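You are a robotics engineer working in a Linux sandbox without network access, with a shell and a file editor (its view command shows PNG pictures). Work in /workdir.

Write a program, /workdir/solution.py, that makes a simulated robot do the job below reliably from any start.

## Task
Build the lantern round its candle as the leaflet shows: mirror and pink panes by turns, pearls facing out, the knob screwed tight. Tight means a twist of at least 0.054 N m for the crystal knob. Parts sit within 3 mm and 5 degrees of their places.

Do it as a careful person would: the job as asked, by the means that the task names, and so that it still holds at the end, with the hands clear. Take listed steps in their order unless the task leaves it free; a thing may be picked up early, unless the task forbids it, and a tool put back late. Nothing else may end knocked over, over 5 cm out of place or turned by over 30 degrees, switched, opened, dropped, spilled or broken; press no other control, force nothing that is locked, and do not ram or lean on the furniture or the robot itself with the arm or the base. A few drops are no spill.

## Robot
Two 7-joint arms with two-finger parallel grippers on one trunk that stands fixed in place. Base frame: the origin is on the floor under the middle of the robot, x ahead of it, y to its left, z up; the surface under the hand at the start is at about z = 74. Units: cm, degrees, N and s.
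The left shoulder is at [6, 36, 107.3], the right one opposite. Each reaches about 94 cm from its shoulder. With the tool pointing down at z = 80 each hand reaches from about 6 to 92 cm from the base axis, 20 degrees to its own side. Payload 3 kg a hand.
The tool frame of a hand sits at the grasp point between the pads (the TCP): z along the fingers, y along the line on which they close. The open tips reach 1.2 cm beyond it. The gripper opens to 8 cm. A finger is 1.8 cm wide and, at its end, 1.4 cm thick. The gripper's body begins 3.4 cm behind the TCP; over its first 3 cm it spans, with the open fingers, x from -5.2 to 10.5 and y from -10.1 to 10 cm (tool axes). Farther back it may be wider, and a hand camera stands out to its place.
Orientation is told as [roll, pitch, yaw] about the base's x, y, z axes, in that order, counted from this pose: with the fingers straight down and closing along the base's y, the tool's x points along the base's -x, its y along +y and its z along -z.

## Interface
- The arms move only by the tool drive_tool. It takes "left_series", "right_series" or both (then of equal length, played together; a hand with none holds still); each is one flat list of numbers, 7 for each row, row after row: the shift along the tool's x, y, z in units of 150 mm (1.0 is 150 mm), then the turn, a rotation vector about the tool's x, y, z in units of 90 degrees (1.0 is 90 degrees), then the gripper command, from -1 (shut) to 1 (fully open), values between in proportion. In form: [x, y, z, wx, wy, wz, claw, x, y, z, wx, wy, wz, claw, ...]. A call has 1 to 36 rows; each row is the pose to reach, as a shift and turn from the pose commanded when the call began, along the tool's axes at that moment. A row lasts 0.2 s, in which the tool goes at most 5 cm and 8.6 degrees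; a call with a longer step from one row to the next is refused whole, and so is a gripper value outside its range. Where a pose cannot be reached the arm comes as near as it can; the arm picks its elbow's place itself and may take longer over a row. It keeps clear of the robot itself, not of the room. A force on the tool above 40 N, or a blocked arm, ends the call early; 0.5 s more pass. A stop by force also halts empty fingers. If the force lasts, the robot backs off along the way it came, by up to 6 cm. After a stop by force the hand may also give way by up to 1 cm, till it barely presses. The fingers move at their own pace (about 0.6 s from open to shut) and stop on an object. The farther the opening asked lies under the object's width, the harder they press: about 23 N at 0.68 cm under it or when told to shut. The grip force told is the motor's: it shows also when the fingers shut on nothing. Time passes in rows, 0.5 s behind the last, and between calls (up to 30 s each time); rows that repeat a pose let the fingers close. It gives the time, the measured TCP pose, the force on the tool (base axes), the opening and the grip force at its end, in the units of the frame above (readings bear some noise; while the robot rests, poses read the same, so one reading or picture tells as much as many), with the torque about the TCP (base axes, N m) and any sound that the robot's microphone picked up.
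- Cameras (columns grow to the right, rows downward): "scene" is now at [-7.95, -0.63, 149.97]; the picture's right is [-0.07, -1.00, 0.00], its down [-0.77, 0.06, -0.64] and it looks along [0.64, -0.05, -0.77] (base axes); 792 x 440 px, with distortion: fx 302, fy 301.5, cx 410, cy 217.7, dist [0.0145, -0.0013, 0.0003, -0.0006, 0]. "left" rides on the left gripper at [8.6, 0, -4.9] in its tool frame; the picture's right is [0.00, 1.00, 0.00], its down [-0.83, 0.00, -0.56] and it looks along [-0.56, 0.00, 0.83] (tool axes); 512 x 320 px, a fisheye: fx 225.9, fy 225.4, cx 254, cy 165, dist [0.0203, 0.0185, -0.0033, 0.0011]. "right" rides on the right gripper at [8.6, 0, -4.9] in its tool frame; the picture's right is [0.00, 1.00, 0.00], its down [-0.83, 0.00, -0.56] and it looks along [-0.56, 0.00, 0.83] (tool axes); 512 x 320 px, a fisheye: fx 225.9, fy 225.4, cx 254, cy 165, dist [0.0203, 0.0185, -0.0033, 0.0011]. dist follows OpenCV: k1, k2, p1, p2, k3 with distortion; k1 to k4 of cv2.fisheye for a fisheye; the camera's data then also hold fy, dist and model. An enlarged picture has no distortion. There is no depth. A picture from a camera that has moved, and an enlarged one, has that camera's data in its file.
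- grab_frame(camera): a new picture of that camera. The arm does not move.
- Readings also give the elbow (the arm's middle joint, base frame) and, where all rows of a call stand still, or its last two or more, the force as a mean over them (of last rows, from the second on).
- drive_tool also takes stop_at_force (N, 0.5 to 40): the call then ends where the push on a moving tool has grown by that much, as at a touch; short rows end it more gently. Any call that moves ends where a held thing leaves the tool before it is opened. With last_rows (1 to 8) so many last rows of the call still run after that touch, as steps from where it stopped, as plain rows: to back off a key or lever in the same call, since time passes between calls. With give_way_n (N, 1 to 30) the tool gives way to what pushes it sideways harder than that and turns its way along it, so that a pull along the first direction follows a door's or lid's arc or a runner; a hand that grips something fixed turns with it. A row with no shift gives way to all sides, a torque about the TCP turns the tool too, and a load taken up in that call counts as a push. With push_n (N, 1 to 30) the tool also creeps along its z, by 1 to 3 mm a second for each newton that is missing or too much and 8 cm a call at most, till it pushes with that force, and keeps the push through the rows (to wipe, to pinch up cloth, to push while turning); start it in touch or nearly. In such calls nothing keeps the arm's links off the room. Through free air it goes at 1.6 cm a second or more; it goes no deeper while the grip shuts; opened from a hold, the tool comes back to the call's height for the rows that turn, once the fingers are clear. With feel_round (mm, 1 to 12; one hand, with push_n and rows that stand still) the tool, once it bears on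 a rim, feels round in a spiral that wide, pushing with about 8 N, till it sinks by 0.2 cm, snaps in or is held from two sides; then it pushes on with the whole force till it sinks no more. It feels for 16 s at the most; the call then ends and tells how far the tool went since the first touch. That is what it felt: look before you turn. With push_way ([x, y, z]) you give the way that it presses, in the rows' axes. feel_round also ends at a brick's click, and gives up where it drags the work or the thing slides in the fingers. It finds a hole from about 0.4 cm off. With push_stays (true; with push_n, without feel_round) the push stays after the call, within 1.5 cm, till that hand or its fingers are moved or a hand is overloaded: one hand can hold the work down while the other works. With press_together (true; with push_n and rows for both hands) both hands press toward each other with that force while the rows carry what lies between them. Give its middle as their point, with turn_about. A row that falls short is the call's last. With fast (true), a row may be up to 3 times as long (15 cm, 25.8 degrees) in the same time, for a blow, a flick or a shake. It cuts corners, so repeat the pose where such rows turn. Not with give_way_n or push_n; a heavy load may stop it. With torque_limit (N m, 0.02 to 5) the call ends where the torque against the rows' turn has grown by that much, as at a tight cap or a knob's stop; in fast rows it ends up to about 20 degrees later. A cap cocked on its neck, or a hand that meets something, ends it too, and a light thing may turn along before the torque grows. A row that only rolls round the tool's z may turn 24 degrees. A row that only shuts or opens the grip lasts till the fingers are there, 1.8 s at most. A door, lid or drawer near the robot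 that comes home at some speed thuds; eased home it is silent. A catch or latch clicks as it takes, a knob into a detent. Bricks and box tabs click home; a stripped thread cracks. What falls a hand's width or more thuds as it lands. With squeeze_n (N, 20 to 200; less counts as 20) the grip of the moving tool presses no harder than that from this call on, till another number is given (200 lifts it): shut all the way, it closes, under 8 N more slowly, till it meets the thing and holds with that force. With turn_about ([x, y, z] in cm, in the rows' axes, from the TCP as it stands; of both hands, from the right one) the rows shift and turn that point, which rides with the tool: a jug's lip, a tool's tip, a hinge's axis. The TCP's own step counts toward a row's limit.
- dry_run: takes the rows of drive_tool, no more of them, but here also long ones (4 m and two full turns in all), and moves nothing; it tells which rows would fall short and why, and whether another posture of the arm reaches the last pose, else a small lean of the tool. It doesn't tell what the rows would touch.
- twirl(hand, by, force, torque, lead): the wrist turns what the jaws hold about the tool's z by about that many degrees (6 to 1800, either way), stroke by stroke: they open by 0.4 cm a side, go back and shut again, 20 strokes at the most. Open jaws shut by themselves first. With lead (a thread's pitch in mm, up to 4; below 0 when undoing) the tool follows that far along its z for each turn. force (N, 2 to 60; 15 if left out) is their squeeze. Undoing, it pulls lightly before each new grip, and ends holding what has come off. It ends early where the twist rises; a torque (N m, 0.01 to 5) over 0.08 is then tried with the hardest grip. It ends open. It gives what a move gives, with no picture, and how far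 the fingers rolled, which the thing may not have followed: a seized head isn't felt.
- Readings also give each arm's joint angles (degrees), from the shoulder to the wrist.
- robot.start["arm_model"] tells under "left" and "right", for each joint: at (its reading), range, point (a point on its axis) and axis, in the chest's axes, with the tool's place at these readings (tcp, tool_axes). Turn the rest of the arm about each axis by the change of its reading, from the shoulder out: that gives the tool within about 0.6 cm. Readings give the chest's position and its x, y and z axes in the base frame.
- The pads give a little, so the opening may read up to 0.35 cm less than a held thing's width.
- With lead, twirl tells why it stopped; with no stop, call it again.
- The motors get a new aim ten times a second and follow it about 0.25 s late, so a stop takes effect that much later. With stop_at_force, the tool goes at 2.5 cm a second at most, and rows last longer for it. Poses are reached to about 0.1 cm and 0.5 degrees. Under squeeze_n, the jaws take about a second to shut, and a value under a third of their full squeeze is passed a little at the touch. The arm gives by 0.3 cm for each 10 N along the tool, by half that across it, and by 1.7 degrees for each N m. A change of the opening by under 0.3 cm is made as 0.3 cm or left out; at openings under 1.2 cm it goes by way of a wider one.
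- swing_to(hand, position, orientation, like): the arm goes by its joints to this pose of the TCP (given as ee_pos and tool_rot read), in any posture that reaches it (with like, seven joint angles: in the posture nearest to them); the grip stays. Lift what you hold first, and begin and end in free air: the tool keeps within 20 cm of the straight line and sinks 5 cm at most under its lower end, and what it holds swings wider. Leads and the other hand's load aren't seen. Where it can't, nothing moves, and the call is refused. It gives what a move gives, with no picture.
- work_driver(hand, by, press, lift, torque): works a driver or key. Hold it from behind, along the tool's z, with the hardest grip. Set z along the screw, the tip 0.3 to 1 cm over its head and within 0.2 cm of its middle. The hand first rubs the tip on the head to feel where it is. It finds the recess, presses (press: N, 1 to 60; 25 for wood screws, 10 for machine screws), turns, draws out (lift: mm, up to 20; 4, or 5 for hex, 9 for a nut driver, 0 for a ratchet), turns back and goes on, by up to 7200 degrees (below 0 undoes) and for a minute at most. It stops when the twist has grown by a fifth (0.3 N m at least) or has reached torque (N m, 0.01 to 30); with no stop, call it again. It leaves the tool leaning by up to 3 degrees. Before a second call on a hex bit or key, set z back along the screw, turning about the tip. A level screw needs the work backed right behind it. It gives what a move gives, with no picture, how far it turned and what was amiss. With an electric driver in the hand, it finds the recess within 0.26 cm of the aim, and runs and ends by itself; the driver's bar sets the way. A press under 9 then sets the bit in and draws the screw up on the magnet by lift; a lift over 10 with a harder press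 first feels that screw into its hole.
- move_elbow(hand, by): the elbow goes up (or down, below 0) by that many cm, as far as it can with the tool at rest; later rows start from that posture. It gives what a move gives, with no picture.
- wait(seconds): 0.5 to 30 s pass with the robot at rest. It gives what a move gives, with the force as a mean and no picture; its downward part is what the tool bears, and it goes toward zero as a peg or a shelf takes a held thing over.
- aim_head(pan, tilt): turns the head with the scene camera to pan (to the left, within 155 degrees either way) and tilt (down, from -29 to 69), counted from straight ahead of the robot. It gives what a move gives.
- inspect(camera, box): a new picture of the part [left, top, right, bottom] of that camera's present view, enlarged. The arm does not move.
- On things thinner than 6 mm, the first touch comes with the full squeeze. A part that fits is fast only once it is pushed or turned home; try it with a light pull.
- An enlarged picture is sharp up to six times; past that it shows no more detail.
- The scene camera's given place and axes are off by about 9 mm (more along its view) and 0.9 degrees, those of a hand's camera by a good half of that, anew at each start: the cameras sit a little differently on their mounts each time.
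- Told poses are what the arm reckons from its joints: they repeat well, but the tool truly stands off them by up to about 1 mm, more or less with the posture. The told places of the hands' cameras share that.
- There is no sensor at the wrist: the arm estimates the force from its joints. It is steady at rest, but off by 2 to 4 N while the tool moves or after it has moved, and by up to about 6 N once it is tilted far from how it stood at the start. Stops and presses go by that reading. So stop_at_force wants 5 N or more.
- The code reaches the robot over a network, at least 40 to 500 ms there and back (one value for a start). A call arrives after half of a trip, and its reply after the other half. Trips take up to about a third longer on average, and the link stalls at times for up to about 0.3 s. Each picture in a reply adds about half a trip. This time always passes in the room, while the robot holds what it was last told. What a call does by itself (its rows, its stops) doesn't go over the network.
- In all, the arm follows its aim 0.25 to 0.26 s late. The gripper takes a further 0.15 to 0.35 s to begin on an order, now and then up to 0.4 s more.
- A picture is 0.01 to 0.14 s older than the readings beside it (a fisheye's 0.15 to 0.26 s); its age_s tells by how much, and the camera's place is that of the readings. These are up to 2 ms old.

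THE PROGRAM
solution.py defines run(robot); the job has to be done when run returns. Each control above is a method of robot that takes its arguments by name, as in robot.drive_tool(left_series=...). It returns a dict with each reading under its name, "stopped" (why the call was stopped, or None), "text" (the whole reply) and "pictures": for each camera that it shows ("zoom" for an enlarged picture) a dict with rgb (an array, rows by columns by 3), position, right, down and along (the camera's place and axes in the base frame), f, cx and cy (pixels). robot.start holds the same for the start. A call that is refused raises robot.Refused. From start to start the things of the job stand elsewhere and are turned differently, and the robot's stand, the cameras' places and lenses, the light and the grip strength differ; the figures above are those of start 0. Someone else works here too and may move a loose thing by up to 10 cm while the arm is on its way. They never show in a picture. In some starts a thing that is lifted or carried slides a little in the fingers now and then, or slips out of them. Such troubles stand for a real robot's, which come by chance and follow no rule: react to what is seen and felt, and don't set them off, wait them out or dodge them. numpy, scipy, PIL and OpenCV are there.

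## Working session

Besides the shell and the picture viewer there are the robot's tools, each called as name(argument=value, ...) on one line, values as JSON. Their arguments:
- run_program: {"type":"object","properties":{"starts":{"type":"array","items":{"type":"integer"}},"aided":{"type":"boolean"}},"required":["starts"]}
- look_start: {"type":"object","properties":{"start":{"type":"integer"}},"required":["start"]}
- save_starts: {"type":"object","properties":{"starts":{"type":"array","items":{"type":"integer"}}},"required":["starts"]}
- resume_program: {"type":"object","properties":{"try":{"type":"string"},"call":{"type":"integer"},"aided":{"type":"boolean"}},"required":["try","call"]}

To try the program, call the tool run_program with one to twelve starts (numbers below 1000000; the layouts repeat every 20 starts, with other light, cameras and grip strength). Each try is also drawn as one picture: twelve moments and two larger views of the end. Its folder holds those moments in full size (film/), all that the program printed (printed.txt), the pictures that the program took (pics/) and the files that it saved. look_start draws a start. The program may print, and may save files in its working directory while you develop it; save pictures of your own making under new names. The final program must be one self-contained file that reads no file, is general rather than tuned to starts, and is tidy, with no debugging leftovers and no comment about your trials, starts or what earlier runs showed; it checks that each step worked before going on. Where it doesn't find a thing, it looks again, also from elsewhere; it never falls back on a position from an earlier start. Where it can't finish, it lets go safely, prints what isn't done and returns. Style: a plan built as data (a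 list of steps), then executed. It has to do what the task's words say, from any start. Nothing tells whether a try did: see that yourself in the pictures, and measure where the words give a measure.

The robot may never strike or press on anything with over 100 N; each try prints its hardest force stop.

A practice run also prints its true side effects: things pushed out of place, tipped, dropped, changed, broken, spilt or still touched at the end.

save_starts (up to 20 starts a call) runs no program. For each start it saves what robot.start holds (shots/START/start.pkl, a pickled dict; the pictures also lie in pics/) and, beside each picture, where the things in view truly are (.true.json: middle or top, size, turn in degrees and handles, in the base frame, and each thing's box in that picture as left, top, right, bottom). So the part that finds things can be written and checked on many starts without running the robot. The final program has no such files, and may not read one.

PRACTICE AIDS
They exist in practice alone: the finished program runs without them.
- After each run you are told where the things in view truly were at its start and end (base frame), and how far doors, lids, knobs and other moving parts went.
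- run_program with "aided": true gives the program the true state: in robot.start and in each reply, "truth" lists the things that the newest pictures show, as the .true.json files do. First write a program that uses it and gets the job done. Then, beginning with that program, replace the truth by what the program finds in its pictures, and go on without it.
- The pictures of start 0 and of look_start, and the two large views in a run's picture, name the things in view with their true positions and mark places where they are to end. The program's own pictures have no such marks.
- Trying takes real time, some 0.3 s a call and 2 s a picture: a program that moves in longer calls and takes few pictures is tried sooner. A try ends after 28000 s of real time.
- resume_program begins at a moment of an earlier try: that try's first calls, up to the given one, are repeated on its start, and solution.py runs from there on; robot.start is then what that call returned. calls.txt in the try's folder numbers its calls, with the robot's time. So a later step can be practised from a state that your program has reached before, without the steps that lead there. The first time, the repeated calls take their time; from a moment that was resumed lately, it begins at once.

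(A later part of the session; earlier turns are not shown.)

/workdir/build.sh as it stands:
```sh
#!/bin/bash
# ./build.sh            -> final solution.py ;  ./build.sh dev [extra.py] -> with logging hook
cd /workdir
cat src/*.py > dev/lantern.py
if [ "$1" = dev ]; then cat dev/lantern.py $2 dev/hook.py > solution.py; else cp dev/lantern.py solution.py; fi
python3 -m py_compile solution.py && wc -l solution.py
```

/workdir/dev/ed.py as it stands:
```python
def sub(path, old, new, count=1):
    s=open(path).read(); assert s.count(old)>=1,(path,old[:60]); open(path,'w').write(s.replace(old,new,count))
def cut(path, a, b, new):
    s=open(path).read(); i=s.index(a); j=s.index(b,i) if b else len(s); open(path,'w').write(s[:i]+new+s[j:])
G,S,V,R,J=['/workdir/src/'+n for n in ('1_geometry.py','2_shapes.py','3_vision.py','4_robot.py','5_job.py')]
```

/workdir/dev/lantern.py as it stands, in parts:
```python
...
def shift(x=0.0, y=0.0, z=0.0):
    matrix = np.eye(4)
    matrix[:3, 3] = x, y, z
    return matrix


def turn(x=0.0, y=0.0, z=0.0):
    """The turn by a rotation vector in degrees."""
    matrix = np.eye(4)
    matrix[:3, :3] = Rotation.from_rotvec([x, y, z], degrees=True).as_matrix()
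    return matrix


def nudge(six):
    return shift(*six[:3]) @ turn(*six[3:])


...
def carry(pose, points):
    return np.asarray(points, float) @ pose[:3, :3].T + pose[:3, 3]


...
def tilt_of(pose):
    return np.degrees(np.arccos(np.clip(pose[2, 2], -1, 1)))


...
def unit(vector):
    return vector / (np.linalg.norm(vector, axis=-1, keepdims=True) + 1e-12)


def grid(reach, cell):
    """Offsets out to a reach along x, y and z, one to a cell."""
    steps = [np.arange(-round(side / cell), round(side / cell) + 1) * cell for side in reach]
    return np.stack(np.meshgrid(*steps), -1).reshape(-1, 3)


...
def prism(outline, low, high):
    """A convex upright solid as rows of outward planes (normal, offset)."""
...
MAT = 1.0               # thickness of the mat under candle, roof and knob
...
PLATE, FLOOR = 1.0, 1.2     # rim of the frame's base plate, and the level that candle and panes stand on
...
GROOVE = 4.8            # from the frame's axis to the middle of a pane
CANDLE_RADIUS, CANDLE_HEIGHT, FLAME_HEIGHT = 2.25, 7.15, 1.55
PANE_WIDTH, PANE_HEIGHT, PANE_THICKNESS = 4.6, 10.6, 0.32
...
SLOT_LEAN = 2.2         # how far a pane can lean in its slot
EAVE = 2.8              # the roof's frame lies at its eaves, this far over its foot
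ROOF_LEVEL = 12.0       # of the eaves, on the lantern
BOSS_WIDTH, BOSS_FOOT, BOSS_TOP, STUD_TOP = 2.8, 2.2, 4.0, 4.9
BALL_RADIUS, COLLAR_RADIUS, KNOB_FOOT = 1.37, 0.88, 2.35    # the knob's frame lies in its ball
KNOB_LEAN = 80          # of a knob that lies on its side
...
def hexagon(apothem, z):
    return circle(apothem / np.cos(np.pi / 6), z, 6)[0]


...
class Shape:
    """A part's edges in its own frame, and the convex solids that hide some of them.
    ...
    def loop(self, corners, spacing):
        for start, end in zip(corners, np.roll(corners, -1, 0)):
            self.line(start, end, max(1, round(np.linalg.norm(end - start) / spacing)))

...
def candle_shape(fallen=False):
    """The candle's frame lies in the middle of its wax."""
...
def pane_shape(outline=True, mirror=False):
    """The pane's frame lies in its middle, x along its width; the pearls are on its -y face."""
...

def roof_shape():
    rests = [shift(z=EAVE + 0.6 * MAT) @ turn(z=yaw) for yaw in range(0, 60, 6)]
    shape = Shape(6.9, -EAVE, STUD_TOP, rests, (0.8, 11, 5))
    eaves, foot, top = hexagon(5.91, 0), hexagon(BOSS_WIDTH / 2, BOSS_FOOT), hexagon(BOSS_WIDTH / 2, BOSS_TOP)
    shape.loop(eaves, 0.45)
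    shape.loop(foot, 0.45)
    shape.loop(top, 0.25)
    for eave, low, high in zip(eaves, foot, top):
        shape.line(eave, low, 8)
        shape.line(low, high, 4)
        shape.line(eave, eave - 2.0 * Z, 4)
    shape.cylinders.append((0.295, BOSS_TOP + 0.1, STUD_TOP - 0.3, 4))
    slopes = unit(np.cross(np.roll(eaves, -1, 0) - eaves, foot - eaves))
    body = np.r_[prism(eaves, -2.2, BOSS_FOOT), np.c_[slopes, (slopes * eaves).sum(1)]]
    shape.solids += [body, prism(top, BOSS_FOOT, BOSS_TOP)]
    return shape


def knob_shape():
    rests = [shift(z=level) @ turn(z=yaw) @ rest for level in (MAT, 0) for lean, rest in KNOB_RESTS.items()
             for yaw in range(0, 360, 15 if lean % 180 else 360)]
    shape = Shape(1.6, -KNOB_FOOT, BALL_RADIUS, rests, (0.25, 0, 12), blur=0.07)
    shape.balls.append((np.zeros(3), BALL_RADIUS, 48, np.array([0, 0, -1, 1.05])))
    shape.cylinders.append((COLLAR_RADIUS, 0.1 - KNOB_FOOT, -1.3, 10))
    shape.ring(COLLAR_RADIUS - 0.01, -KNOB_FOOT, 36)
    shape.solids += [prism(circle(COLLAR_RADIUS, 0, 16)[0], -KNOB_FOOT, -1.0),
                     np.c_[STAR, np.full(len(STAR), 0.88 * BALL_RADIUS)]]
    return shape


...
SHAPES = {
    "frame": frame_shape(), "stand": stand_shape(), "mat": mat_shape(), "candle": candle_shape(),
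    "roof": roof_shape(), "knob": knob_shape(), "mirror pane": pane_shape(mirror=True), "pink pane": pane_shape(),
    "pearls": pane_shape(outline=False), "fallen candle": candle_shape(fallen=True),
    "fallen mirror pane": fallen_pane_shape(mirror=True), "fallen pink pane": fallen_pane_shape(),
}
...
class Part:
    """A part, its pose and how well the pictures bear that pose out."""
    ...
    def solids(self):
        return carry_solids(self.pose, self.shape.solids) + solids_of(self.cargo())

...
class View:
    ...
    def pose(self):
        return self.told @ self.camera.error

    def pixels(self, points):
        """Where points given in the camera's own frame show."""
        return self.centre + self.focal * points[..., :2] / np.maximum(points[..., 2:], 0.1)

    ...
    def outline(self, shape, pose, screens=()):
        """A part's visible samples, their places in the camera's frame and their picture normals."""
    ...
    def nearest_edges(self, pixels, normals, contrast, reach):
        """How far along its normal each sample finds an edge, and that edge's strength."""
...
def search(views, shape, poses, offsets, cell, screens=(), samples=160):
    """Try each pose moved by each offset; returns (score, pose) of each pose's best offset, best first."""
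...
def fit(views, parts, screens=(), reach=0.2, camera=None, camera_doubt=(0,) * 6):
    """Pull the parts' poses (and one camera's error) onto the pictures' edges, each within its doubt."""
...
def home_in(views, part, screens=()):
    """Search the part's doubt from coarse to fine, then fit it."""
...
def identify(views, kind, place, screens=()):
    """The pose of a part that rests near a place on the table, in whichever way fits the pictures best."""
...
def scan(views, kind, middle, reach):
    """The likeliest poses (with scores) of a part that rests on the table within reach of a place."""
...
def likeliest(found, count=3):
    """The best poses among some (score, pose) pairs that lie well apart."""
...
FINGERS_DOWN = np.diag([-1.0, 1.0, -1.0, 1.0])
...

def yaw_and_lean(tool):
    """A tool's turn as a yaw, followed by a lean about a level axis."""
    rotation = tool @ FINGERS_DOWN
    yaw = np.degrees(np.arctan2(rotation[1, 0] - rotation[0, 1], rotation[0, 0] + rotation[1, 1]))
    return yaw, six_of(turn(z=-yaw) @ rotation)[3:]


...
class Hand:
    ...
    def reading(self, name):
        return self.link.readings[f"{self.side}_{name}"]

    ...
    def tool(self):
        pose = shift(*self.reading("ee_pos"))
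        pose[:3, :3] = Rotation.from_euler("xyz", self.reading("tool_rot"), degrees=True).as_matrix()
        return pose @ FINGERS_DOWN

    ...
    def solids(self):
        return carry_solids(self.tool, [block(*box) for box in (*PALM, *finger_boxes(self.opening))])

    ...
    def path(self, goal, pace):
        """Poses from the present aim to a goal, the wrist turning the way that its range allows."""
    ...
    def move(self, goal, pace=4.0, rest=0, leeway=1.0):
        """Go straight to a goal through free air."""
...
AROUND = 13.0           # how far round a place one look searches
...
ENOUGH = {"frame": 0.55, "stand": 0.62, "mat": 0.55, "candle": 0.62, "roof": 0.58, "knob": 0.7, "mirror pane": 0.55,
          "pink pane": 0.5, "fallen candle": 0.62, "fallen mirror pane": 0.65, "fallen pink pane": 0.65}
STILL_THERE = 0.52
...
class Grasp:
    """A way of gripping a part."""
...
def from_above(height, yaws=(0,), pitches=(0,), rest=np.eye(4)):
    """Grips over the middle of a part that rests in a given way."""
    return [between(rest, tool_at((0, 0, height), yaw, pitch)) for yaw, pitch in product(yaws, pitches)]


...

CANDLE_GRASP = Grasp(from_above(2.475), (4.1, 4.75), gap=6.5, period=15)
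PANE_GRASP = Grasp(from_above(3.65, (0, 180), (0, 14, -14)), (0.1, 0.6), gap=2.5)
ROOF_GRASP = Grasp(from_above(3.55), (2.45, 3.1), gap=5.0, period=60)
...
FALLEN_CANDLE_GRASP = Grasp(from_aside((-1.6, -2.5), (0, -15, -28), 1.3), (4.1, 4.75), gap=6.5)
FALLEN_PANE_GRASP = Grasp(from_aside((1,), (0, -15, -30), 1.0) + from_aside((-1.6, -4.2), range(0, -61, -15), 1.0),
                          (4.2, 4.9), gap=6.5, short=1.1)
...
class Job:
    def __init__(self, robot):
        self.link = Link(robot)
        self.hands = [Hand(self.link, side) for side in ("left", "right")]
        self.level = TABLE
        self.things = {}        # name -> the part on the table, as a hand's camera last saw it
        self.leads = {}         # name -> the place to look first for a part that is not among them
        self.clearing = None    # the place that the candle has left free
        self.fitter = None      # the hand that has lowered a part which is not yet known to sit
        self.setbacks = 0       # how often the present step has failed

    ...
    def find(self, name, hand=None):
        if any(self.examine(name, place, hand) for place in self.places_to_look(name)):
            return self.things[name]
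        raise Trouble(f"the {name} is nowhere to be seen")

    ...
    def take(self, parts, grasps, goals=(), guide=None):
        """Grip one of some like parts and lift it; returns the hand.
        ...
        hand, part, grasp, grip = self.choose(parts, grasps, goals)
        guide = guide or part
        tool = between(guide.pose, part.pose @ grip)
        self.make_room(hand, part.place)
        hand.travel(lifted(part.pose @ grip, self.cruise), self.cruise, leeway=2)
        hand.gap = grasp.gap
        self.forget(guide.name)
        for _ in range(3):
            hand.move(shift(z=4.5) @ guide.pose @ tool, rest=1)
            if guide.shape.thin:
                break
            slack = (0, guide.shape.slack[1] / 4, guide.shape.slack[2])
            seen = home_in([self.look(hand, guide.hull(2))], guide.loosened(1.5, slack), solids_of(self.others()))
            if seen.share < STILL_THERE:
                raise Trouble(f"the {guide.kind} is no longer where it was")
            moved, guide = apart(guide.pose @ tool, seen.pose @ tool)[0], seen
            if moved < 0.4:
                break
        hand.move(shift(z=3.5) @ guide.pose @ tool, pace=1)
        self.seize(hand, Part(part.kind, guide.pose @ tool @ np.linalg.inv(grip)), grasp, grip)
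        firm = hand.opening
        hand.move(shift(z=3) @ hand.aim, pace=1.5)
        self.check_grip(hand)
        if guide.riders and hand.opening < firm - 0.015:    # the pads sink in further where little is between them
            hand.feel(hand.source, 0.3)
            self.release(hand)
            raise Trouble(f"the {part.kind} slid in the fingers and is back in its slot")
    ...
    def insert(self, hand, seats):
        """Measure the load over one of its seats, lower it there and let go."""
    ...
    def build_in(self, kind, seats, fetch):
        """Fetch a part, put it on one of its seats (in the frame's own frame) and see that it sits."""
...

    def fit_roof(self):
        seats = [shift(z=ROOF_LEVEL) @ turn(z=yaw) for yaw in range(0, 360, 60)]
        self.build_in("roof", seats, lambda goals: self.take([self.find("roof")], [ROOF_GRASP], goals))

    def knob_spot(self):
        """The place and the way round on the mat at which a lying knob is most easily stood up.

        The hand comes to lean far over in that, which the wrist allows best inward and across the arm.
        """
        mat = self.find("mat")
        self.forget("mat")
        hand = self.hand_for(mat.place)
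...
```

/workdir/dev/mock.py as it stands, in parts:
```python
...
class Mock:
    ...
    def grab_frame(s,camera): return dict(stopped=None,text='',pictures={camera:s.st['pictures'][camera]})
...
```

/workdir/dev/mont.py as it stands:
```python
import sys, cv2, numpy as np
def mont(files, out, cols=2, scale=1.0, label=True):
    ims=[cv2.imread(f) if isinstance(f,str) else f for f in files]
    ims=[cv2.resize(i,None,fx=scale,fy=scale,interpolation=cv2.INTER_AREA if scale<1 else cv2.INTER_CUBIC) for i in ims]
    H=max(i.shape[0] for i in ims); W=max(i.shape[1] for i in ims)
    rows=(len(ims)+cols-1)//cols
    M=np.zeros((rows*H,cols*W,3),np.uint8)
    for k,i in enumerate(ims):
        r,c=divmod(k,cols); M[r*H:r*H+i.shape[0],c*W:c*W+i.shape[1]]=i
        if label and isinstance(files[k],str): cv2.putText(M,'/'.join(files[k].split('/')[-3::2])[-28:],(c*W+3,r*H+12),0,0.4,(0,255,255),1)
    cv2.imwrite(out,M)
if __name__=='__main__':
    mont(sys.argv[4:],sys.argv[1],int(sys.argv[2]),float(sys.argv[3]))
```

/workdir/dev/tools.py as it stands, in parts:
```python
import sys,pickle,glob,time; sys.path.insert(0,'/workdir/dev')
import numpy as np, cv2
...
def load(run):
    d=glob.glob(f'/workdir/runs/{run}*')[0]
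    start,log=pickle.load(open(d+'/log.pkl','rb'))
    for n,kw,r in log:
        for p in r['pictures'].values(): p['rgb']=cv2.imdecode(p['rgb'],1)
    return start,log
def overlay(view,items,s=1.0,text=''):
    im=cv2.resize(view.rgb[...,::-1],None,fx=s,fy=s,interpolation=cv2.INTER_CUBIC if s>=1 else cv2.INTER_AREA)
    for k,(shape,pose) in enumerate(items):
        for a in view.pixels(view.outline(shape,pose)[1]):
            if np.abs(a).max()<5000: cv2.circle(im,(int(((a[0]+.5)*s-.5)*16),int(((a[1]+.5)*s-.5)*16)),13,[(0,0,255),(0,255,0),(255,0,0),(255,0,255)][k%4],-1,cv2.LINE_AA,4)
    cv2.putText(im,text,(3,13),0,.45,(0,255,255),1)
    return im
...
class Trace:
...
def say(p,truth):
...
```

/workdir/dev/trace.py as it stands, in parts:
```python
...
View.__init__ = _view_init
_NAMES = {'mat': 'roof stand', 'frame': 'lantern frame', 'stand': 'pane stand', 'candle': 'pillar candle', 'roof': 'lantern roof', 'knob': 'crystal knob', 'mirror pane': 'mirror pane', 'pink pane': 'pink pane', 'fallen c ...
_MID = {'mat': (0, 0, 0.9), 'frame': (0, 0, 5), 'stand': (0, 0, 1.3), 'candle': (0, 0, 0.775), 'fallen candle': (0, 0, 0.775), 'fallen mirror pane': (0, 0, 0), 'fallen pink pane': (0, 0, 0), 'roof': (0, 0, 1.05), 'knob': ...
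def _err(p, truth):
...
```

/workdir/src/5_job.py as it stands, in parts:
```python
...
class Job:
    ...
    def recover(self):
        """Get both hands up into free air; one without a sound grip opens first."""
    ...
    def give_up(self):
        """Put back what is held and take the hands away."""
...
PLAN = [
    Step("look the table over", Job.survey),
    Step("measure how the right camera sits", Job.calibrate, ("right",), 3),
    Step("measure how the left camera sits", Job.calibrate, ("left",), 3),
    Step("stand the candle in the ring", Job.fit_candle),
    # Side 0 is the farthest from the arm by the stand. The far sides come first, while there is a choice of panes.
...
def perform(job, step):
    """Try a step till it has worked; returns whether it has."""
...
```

View /workdir/m.png

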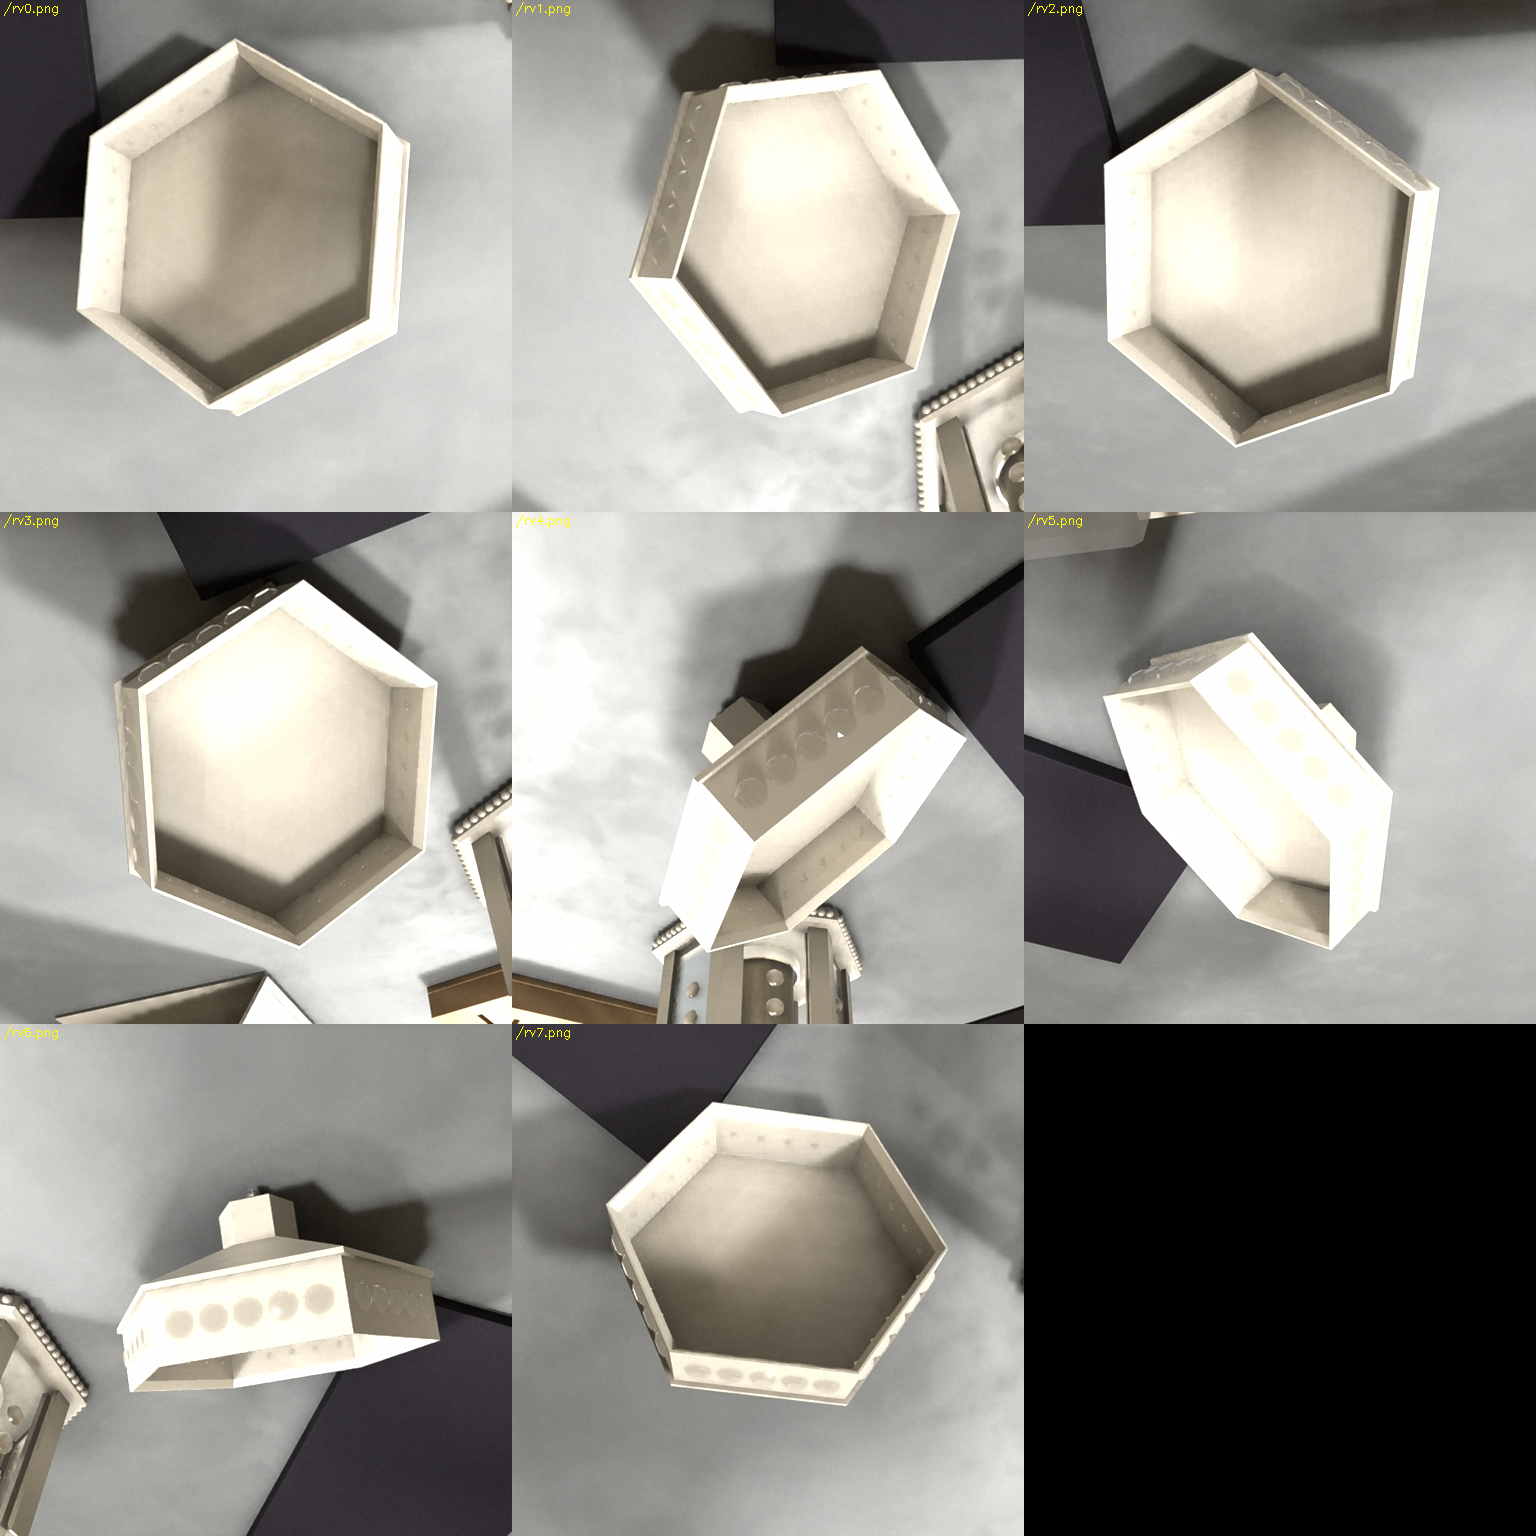

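```bash
cd /workdir && cat > dev/roofgeo.py <<'EOF'
import sys; sys.path.insert(0,'/workdir/dev')
from tools import *
import lantern
T=Trace('034_start184'); item=[i for i in T.items if i[0]=='views'][0]; views=T.make(item[2])
def make(rim=5.7,foot=-2.8,inner=5.45,bevel=-2.1,floor=-0.2,lip=-0.2,which=None):
    s=Shape(6.9,-EAVE,STUD_TOP,[],(0.8,11,5))
    loops={'rim':hexagon(rim,foot),'bevel':hexagon(inner,bevel),'floor':hexagon(inner,floor),'eave':hexagon(5.91,0),'lip':hexagon(5.91,lip),'top':hexagon(1.4,BOSS_TOP),'bfoot':hexagon(1.4,BOSS_FOOT)}
    for k,l in loops.items():
        if which is None or k in which: s.loop(l,0.45)
    e,f=hexagon(5.91,0),hexagon(1.4,BOSS_FOOT)
    slopes=unit(np.cross(np.roll(e,-1,0)-e,f-e))
    s.solids+=[np.r_[prism(e,lip,BOSS_FOOT),np.c_[slopes,(slopes*e).sum(1)]],prism(hexagon(1.4,0),BOSS_FOOT,BOSS_TOP)]
    o,i=hexagon(rim,0),hexagon(inner+.1,0)
    for k in range(6): s.solids.append(prism([o[k],o[k-1],i[k-1],i[k]],foot+.1,lip))
    return s
SHAPES['x']=make(which=('rim','eave','top','bfoot'))
lean=138.4
poses=[shift(61.8,-12.2,77.2)@turn(z=y)@turn(x=lean)@shift(z=-1.05) for y in range(0,360,10)]
f=search(views,SHAPES['x'],poses,grid((.6,.6,.6),.3),.3); print([round(s,2) for s,p in f[:4]])
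part=home_in(views,Part('x',f[0][1],(1,1,1,6,6,6))); print(part.share,part.count,tilt_of(part.pose),carry(part.pose,(0,0,1.05)))
def score(shape,pose): 
    tot=0
    for v in views:
        rows,pts,n=v.outline(shape,pose)
        if len(rows)<1: continue
        px=v.pixels(pts); off,st=v.nearest_edges(px,n,rows[:,6],2)
        tot+=(np.exp(-(off/0.7)**2)*np.minimum(st/3,1)).sum()
    return tot
def best(name,keys,ranges,base):
    r=[(score(make(**{**base,**dict(zip(keys,c))},which=(name,)),part.pose),c) for c in product(*ranges)]
    r.sort(key=lambda i:-i[0]); print(name,[(round(s),np.round(c,2).tolist()) for s,c in r[:4]]); return dict(zip(keys,r[0][1]))
base={}
for it in range(2):
    base.update(best('rim',('rim','foot'),(np.arange(5.55,5.95,.03),np.arange(-3.0,-2.6,.04)),base))
    SHAPES['x']=make(**base,which=('rim','eave','top','bfoot')); part=fit(views,[replace(part,doubt=(1,1,1,6,6,6))])[0]; print(part.share,tilt_of(part.pose))
b=best('floor',('inner','floor'),(np.arange(5.2,5.7,.04),np.arange(-.8,.2,.05)),base); base.update(b)
best('bevel',('inner','bevel'),(np.arange(5.2,5.7,.04),np.arange(-2.7,-1.2,.05)),base)
best('lip',('lip',),(np.arange(-.6,-.05,.03),),base)
ims=[overlay(v,[(make(**base),part.pose)],1.5) for v in (views[0],views[4],views[6],views[7])]
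cv2.imwrite('m.png',np.vstack([np.hstack(ims[:2]),np.hstack(ims[2:])]))
EOF
python3 dev/roofgeo.py
```

```text
[np.float64(0.59), np.float64(0.31), np.float64(0.26), np.float64(0.14)]
0.7248826291079812 1065 138.3184930200939 [ 61.74 -12.23  77.27]
rim [(373, [5.7, -2.8]), (351, [5.73, -2.8]), (294, [5.7, -2.84]), (286, [5.67, -2.84])]
0.7230046948356808 138.31744817787273
rim [(373, [5.7, -2.8]), (352, [5.73, -2.8]), (294, [5.7, -2.84]), (286, [5.67, -2.84])]
0.7211267605633803 138.3182638929308
floor [(164, [5.36, -0.2]), (149, [5.4, -0.2]), (139, [5.36, -0.25]), (126, [5.32, -0.25])]
bevel [(201, [5.36, -2.4]), (199, [5.68, -2.7]), (193, [5.36, -2.35]), (190, [5.4, -2.35])]
lip [(169, [-0.21]), (133, [-0.18]), (131, [-0.24]), (128, [-0.3])]
```

View /workdir/m.png

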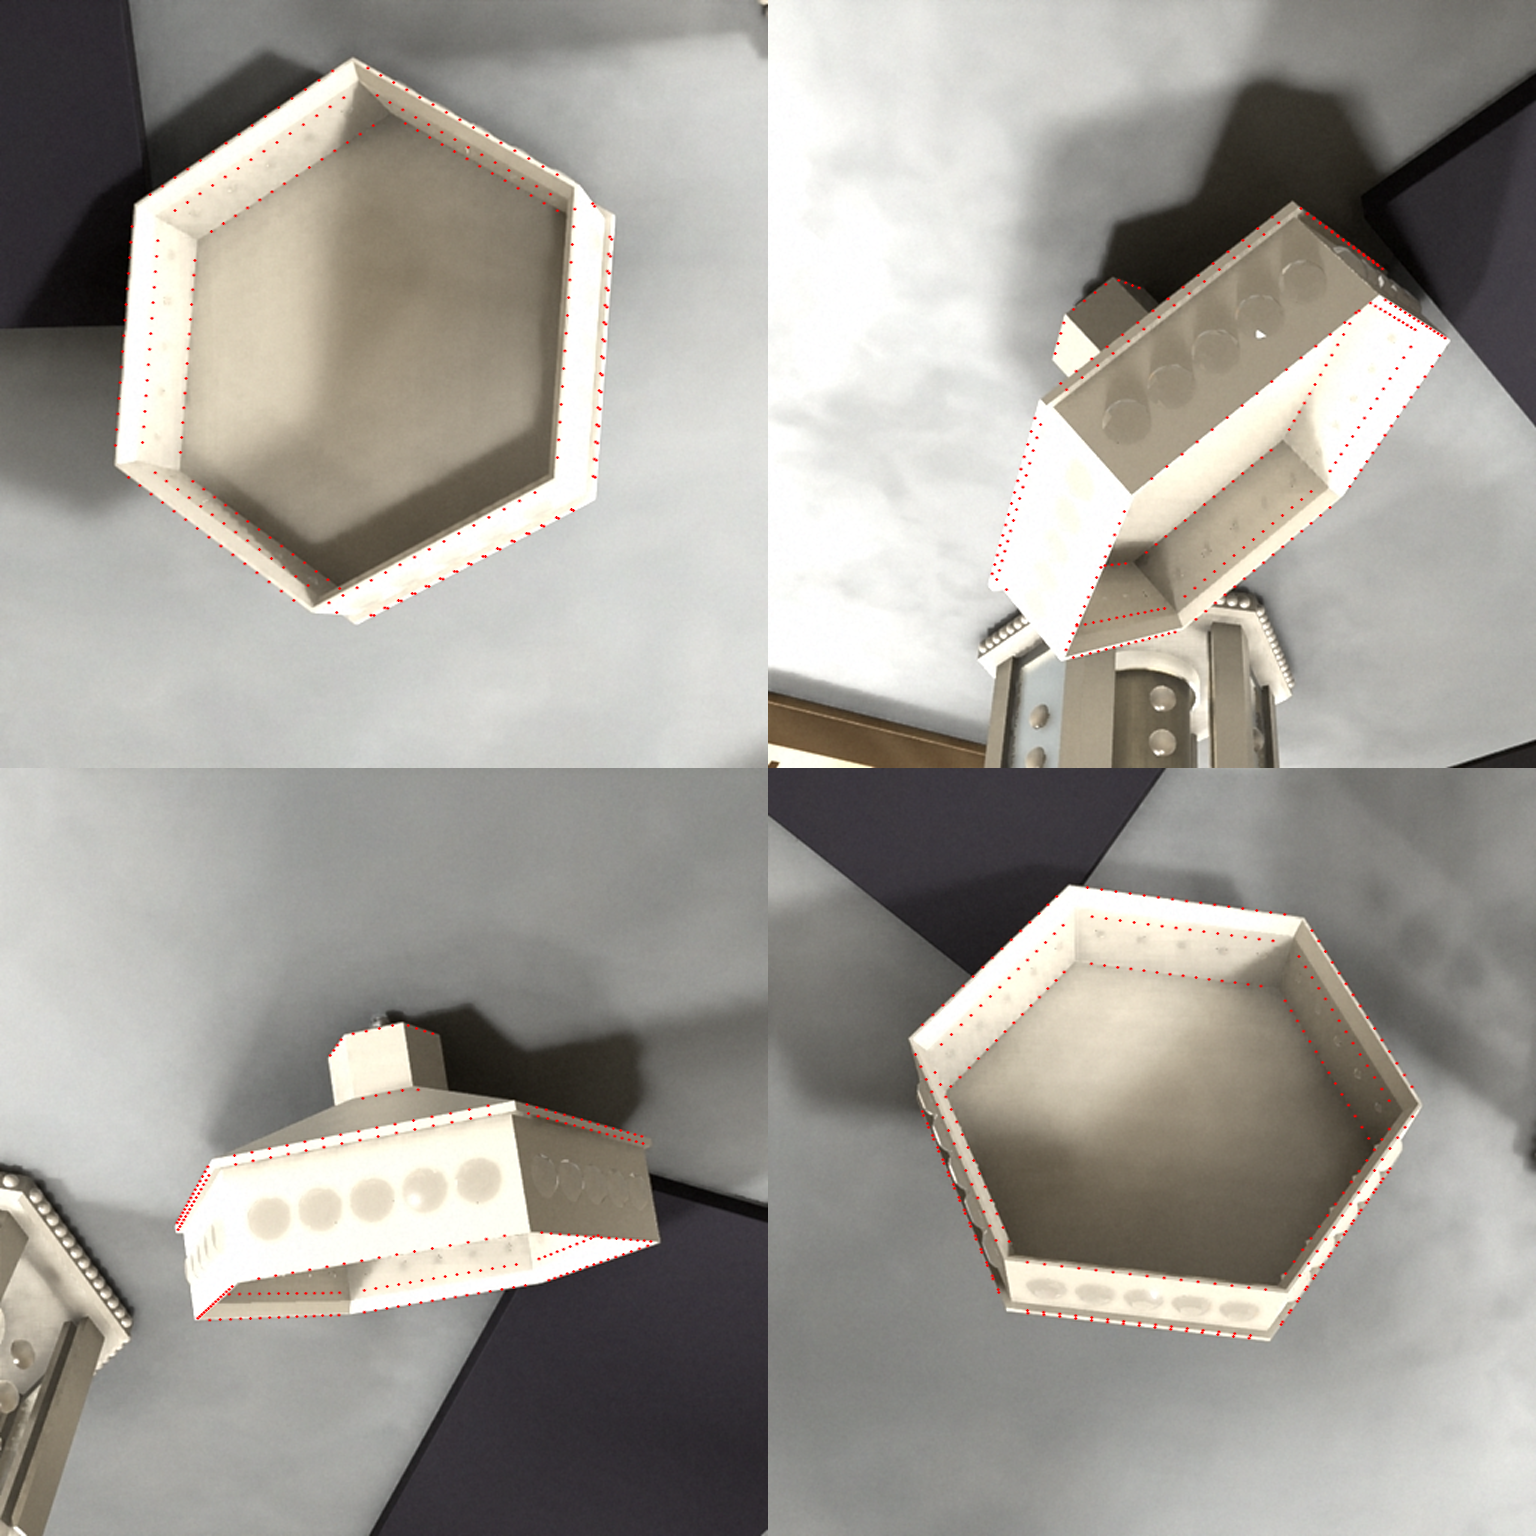

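```bash
cd /workdir && python3 - <<'EOF'
import sys; sys.path.insert(0,'dev')
from ed import *
sub(S,'''EAVE = 2.8              # the roof's frame lies at its eaves, this far over its foot
''','''EAVE = 2.8              # the roof's frame lies at its eaves, this far over its foot
EAVE_OUT, WALL_OUT, WALL_IN = 5.91, 5.7, 5.36       # from the roof's axis
CEILING = -0.2          # of the roof's hollow
''')
sub(S,'''def roof_shape():
    rests = [shift(z=EAVE + 0.6 * MAT) @ turn(z=yaw) for yaw in range(0, 60, 6)]
    shape = Shape(6.9, -EAVE, STUD_TOP, rests, (0.8, 11, 5))
    eaves, foot, top = hexagon(5.91, 0), hexagon(BOSS_WIDTH / 2, BOSS_FOOT), hexagon(BOSS_WIDTH / 2, BOSS_TOP)
''','''def roof_shape():
    rests = [shift(z=EAVE + 0.6 * MAT) @ turn(z=yaw) for yaw in range(0, 60, 6)]
    shape = Shape(6.9, -EAVE, STUD_TOP, rests, (0.8, 11, 5))
    eaves, foot, top = hexagon(EAVE_OUT, 0), hexagon(BOSS_WIDTH / 2, BOSS_FOOT), hexagon(BOSS_WIDTH / 2, BOSS_TOP)
''')
sub(S,'''def knob_shape():''','''def fallen_roof_shape():
    """The roof on its back, resting on its boss and on one of its eaves; its +y wall is uppermost."""
    slope = np.arctan2(BOSS_TOP, EAVE_OUT - BOSS_WIDTH / 2)
    rests = [shift(z=EAVE_OUT * np.sin(slope) + 0.4 * MAT) @ turn(z=yaw) @ turn(x=180 - np.degrees(slope))
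             for yaw in range(0, 360, 8)]
    shape = Shape(6.9, -EAVE, STUD_TOP, rests, (0.8, 11, 5))
    rim, ceiling, eaves = hexagon(WALL_OUT, -EAVE), hexagon(WALL_IN, CEILING), hexagon(EAVE_OUT, 0)
    for corners, spacing in ((rim, 0.45), (ceiling, 0.9), (eaves, 0.45), (hexagon(BOSS_WIDTH / 2, BOSS_TOP), 0.45)):
        shape.loop(corners, spacing)
    shape.solids = [prism([rim[k], rim[k - 1], ceiling[k - 1], ceiling[k]], 0.3 - EAVE, CEILING) for k in range(6)]
    shape.solids += [prism(eaves, CEILING, 0), prism(hexagon(BOSS_WIDTH / 2, 0), 0, BOSS_TOP)]
    return shape


def knob_shape():''')
sub(S,'''    "pearls": pane_shape(outline=False), "fallen candle": candle_shape(fallen=True),
''','''    "pearls": pane_shape(outline=False), "fallen candle": candle_shape(fallen=True), "fallen roof": fallen_roof_shape(),
''')
sub(R,'''def yaw_and_lean(tool):''','''def drawn_up(tool, distance):
    """The tool moved off its grip, as steeply upward as the faces of its pads allow."""
    return shift(*distance * unit(Z - tool[2, 1] * tool[:3, 1])) @ tool


def yaw_and_lean(tool):''')
sub(J,'''          "pink pane": 0.5, "fallen candle": 0.62, "fallen mirror pane": 0.65, "fallen pink pane": 0.65}''',
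'''          "pink pane": 0.5, "fallen candle": 0.62, "fallen roof": 0.58, "fallen mirror pane": 0.65,
          "fallen pink pane": 0.65}''')
sub(J,'''CANDLE_GRASP = Grasp(from_above(2.475)''','''def on_wall(side):
    """Grips on one wall of the roof's hollow."""
    rest = turn(x=180) @ shift(y=-(WALL_OUT + WALL_IN) / 2) @ turn(z=60 * side)
    return from_above(1.85, (0, 180), (0, 15, 30), rest)


CANDLE_GRASP = Grasp(from_above(2.475)''')
sub(J,'''FALLEN_PANE_GRASP = Grasp(''','''FALLEN_ROOF_GRASP = Grasp(on_wall(-1) + on_wall(0) + on_wall(1), (0.1, 0.8), gap=2.2)
FALLEN_PANE_GRASP = Grasp(''')
sub(J,"hand.move(shift(z=4.5) @ guide.pose @ tool, rest=1)","hand.move(drawn_up(guide.pose @ tool, 4.5), rest=1)")
sub(J,"hand.move(shift(z=3.5) @ guide.pose @ tool, pace=1)","hand.move(drawn_up(guide.pose @ tool, 3.5), pace=1)")
sub(J,'''        self.clearing = None    # the place that the candle has left free''','''        self.clearing = None    # the place that the candle, and later the roof, has left free''')
sub(J,'''    def fit_roof(self):
        seats = [shift(z=ROOF_LEVEL) @ turn(z=yaw) for yaw in range(0, 360, 60)]
        self.build_in("roof", seats, lambda goals: self.take([self.find("roof")], [ROOF_GRASP], goals))
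''','''    def fit_roof(self):
        def fetch(goals):
            roof = self.find("roof")
            if roof.kind == "fallen roof":
                return self.take([roof], [FALLEN_ROOF_GRASP])
            self.clearing = roof.place - EAVE * Z
            return self.take([roof], [ROOF_GRASP], goals)

        seats = [shift(z=ROOF_LEVEL) @ turn(z=yaw) for yaw in range(0, 360, 60)]
        self.build_in("roof", seats, fetch)
''')
EOF
sed -i "s/'fallen candle': 'pillar candle',/'fallen candle': 'pillar candle', 'fallen roof': 'lantern roof',/; s/'roof': (0, 0, 1.05),/'roof': (0, 0, 1.05), 'fallen roof': (0, 0, 1.05),/" dev/trace.py
./build.sh; cat > dev/rooftest.py <<'EOF'
import sys; sys.path.insert(0,'/workdir/dev')
from tools import *
T=Trace('034_start184'); item=[i for i in T.items if i[0]=='views'][0]; views=T.make(item[2]); truth=item[3]
for g in FALLEN_ROOF_GRASP.tools[:6]+FALLEN_PANE_GRASP.tools[-2:]:
    l=np.linalg.inv(g); print(l[:3,2], tilt_of(l@FINGERS_DOWN))
rest=SHAPES['fallen roof'].rests[0]
print([round(180-tilt_of(rest@g)) for g in FALLEN_ROOF_GRASP.tools],[round((rest@g)[2,3],1) for g in FALLEN_ROOF_GRASP.tools])
for k,v in enumerate(views):
    for kind in ('roof','fallen roof'):
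        t=time.time(); f=scan([v],kind,np.array([58,-17,74.15]),AROUND); pose=likeliest(f,1)[0]
        p=identify([v],kind,(*pose[:2,3],74.15)); print(k,f'{max(s for s,_ in f):.2f}',say(p,truth),f'{time.time()-t:.1f}s')
EOF
python3 dev/rooftest.py
```

```text
1743 solution.py
[ 0. -0.  1.] 180.0
[-0.26 -0.    0.97] 165.00000000000003
[-0.5  -0.    0.87] 150.0
[-0.  0.  1.] 180.0
[-0.26  0.    0.97] 165.00000000000003
[-0.5   0.    0.87] 150.0
[-0.71  0.    0.71] 135.0
[-0.5   0.    0.87] 149.99999999999997
[42, 29, 21, 42, 55, 69, 42, 44, 50, 42, 44, 50, 42, 55, 69, 42, 29, 21] [np.float64(7.5), np.float64(7.5), np.float64(7.5), np.float64(7.5), np.float64(7.5), np.float64(7.5), np.float64(9.4), np.float64(9.4), np.float64(9.4), np.float64(9.4), np.float64(9.4), np.float64(9.4), np.float64(7.5), np.float64(7.5), np.float64(7.5), np.float64(7.5), np.float64(7.5), np.float64(7.5)]
0 0.24 roof 0.35/222 err -1.22 -0.60 2.24 yaw -1.6 tilt 4.8/138 0.8s
0 0.60 fallen roof 0.89/148 err -0.13 0.02 0.30 yaw -179.2 tilt 137.0/138 1.0s
1 0.19 roof 0.23/222 err -1.28 -0.22 2.47 yaw 3.4 tilt 6.1/138 0.8s
1 0.55 fallen roof 0.80/149 err -0.12 0.06 -0.00 yaw -179.4 tilt 137.8/138 1.0s
2 0.17 roof 0.29/209 err 5.48 -1.20 0.99 yaw 2.7 tilt 8.7/138 1.2s
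2 0.48 fallen roof 0.88/149 err -0.02 -0.10 0.12 yaw -179.6 tilt 137.5/138 2.0s
3 0.18 roof 0.32/207 err -0.79 -0.37 2.22 yaw 15.2 tilt 6.6/138 1.6s
3 0.51 fallen roof 0.84/148 err -0.07 0.05 0.00 yaw -179.1 tilt 139.2/138 2.1s
4 0.16 roof 0.29/205 err -10.44 4.95 0.77 yaw 2.4 tilt 6.7/138 1.2s
4 0.48 fallen roof 0.88/163 err 0.03 -0.09 0.27 yaw -179.7 tilt 138.2/138 2.0s
5 0.12 roof 0.25/208 err -0.48 -2.59 1.11 yaw 26.0 tilt 11.7/138 1.1s
5 0.49 fallen roof 0.80/163 err -0.07 0.00 0.20 yaw -179.8 tilt 138.4/138 2.1s
6 0.14 roof 0.18/194 err 3.13 -3.59 2.17 yaw 26.1 tilt 6.1/138 1.2s
6 0.49 fallen roof 0.90/147 err 0.03 -0.02 0.27 yaw -179.7 tilt 138.2/138 1.9s
7 0.20 roof 0.32/195 err -1.11 -0.56 1.30 yaw -0.3 tilt 10.2/138 0.9s
7 0.53 fallen roof 0.92/156 err -0.08 -0.04 0.12 yaw -179.4 tilt 137.9/138 1.3s
```

```bash
cd /workdir && sed -i 's/"fallen roof": 0.58/"fallen roof": 0.65/' src/5_job.py && cat > dev/x_roofresume.py <<'EOF'


def run(robot):
    st = dict(robot.start); st['pictures'] = {c: robot.grab_frame(camera=c)['pictures'][c] for c in ('left', 'right')}
    st['arm_model'] = {'left': {'point': [[6, 36, 0]]}, 'right': {'point': [[6, -36, 0]]}}; st['chest position'] = [0, 0, 107.29]
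    robot.start = st
    job = Job(robot)
    job.hands[0].posture = [14.8, -11.5, 6.6, 134.9, 1.6, 56.6, 20.4]; job.hands[1].posture = [5.9, 6.7, 4.6, 110.5, -0.6, 62.8, 10.8]
    for hand, e in zip(job.hands, ([0.017, -0.263, 0.081, 0.439, 0.156, -0.362], [0.071, -0.305, 0.380, 0.102, 0.590, -0.377])):
        hand.camera.error, hand.camera.doubt = nudge(e), 0
    job.level = 74.157
    riders = [Part('candle', shift(z=FLOOR + CANDLE_HEIGHT / 2))] + [Part('mirror pane' if side % 2 else 'pink pane', turn(z=30 + 60 * side) @ shift(GROOVE, 0, FLOOR + PANE_HEIGHT / 2) @ turn(z=90)) for side in range(6)]
    job.things['frame'] = Part('frame', nudge([48.555, 1.057, 74.157, 0, 0, -84.23]), riders=tuple(riders), share=0.7)
    job.leads = {'roof': np.array([58.3, -17.5, 90]), 'knob': np.array([44.3, -23.8, 75]), 'mat': np.array([44.3, -23.8, 75])}
    job.clearing = np.array([58.3, -17.5, 74.6])
    job.recover()
    seize = Job.seize
    def seize2(job, hand, *a):
        seize(job, hand, *a); print('SEIZED', hand.side, hand.load.kind, hand.opening, hand.reading('tool_rot'), hand.reading('joint angles'))
    Job.seize = seize2
    for step in PLAN[-4:]:
        ok = perform(job, replace(step, tries=2)); print('STEP', step.text, ok)
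        if not ok: job.give_up(); break
EOF
cat dev/trace.py dev/x_roofresume.py > /tmp/x.py; ./build.sh dev /tmp/x.py
```

```text
1850 solution.py
```

resume_program(try="033_start184", call=345, aided=true)

```text
start 184: the program ran to its end; ended at 772 s after 68 calls; force stops 0; side effects: none; picture: runs/035_start184/film.png
truly, at the start (base frame, cm): lantern frame middle [48.7, 1.0, 79.0], turned 96.0 degrees; pillar candle middle [44.3, -23.8, 79.3], turned 17.0 degrees; mirror pane middle [52.9, 26.8, 79.9], turned -72.0 degrees; pink pane middle [55.3, 19.2, 79.9], turned -72.0 degrees; mirror pane middle [47.2, 25.0, 79.9], turned -72.0 degrees; pink pane middle [49.6, 17.4, 79.9], turned -72.0 degrees; mirror pane middle [41.5, 23.2, 79.9], turned -72.0 degrees; pink pane middle [43.9, 15.6, 79.9], turned -72.0 degrees; lantern roof middle [58.3, -17.5, 78.5], turned 35.0 degrees; crystal knob middle [41.6, -33.7, 76.2], turned -33.0 degrees; lantern leaflet middle [78.6, 30.7, 87.3], turned -88.0 degrees; pane stand middle [48.6, 21.3, 75.3], turned -72.0 degrees; roof stand middle [49.5, -27.0, 74.9], turned -90.0 degrees
truly, at the end (base frame, cm): lantern frame middle [48.7, 1.0, 79.0], turned 96.0 degrees; pillar candle middle [48.7, 1.1, 79.5], turned 52.0 degrees; mirror pane middle [53.7, 1.5, 80.5], turned 96.0 degrees; pink pane middle [51.6, -3.0, 80.5], turned 36.0 degrees; mirror pane middle [46.6, -3.5, 80.5], turned -24.0 degrees; pink pane middle [50.7, 5.6, 80.5], turned 156.0 degrees; mirror pane middle [45.8, 5.1, 80.5], turned -144.0 degrees; pink pane middle [43.7, 0.5, 80.5], turned -84.0 degrees; lantern roof middle [61.8, -12.3, 77.1], turned -59.0 degrees; crystal knob middle [41.6, -33.7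, 76.2], turned -33.0 degrees; roof stand middle [49.5, -27.0, 74.9], turned -90.0 degrees; pane stand middle [48.6, 21.3, 75.3], turned -72.0 degrees
```

```bash
cd /workdir && cut -c1-330 runs/035_start184/out.txt | tail -40
```

```text
   [8] scan 0.7s: roof 0.19@61,-13 0.18@61,-13 0.18@61,-13
   [14] identify 1.9s: roof 0.23/444 err -1.11 -0.69 1.81 yaw -0.5 tilt 10.0/138
   [20] identify 1.9s: roof 0.14/441 err -11.33 -6.23 1.04 yaw -0.8 tilt 3.5/138
   [20] scan 1.1s: fallen roof 0.52@61,-13 0.50@61,-13 0.49@61,-13
   [26] identify 1.7s: fallen roof 0.77/310 err -0.07 -0.02 0.24 yaw -179.4 tilt 137.7/138
   [30] home_in 0.3s: fallen roof 0.86/138 err 0.01 -0.17 0.23 yaw 179.5 tilt 138.4/138
   [32] feel right x1 short 0.05 (enough 0.30) at [ 64.33 -16.31  81.45] t 687.7
SEIZED right fallen roof 0.29 [-20.2, -6.7, 56.5] [18.9, 31.5, -2.4, 120.4, -45.6, 14.2, 4.9]
   [44] home_in 0.2s: roof 0.50/236 err -0.12 0.20 0.10 yaw -1.0 tilt 87.3/84
  put the roof on: the roof does not hang in the fingers as it should
   [56] home_in 0.2s: roof 0.56/241 err -0.10 0.03 -0.10 yaw -6.3 tilt 87.6/85
  put the roof on: the roof does not hang in the fingers as it should
STEP put the roof on False
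   [62] feel right x1 short 0.30 (enough 0.50) at [ 64.28 -16.37  81.43] t 757.0
```

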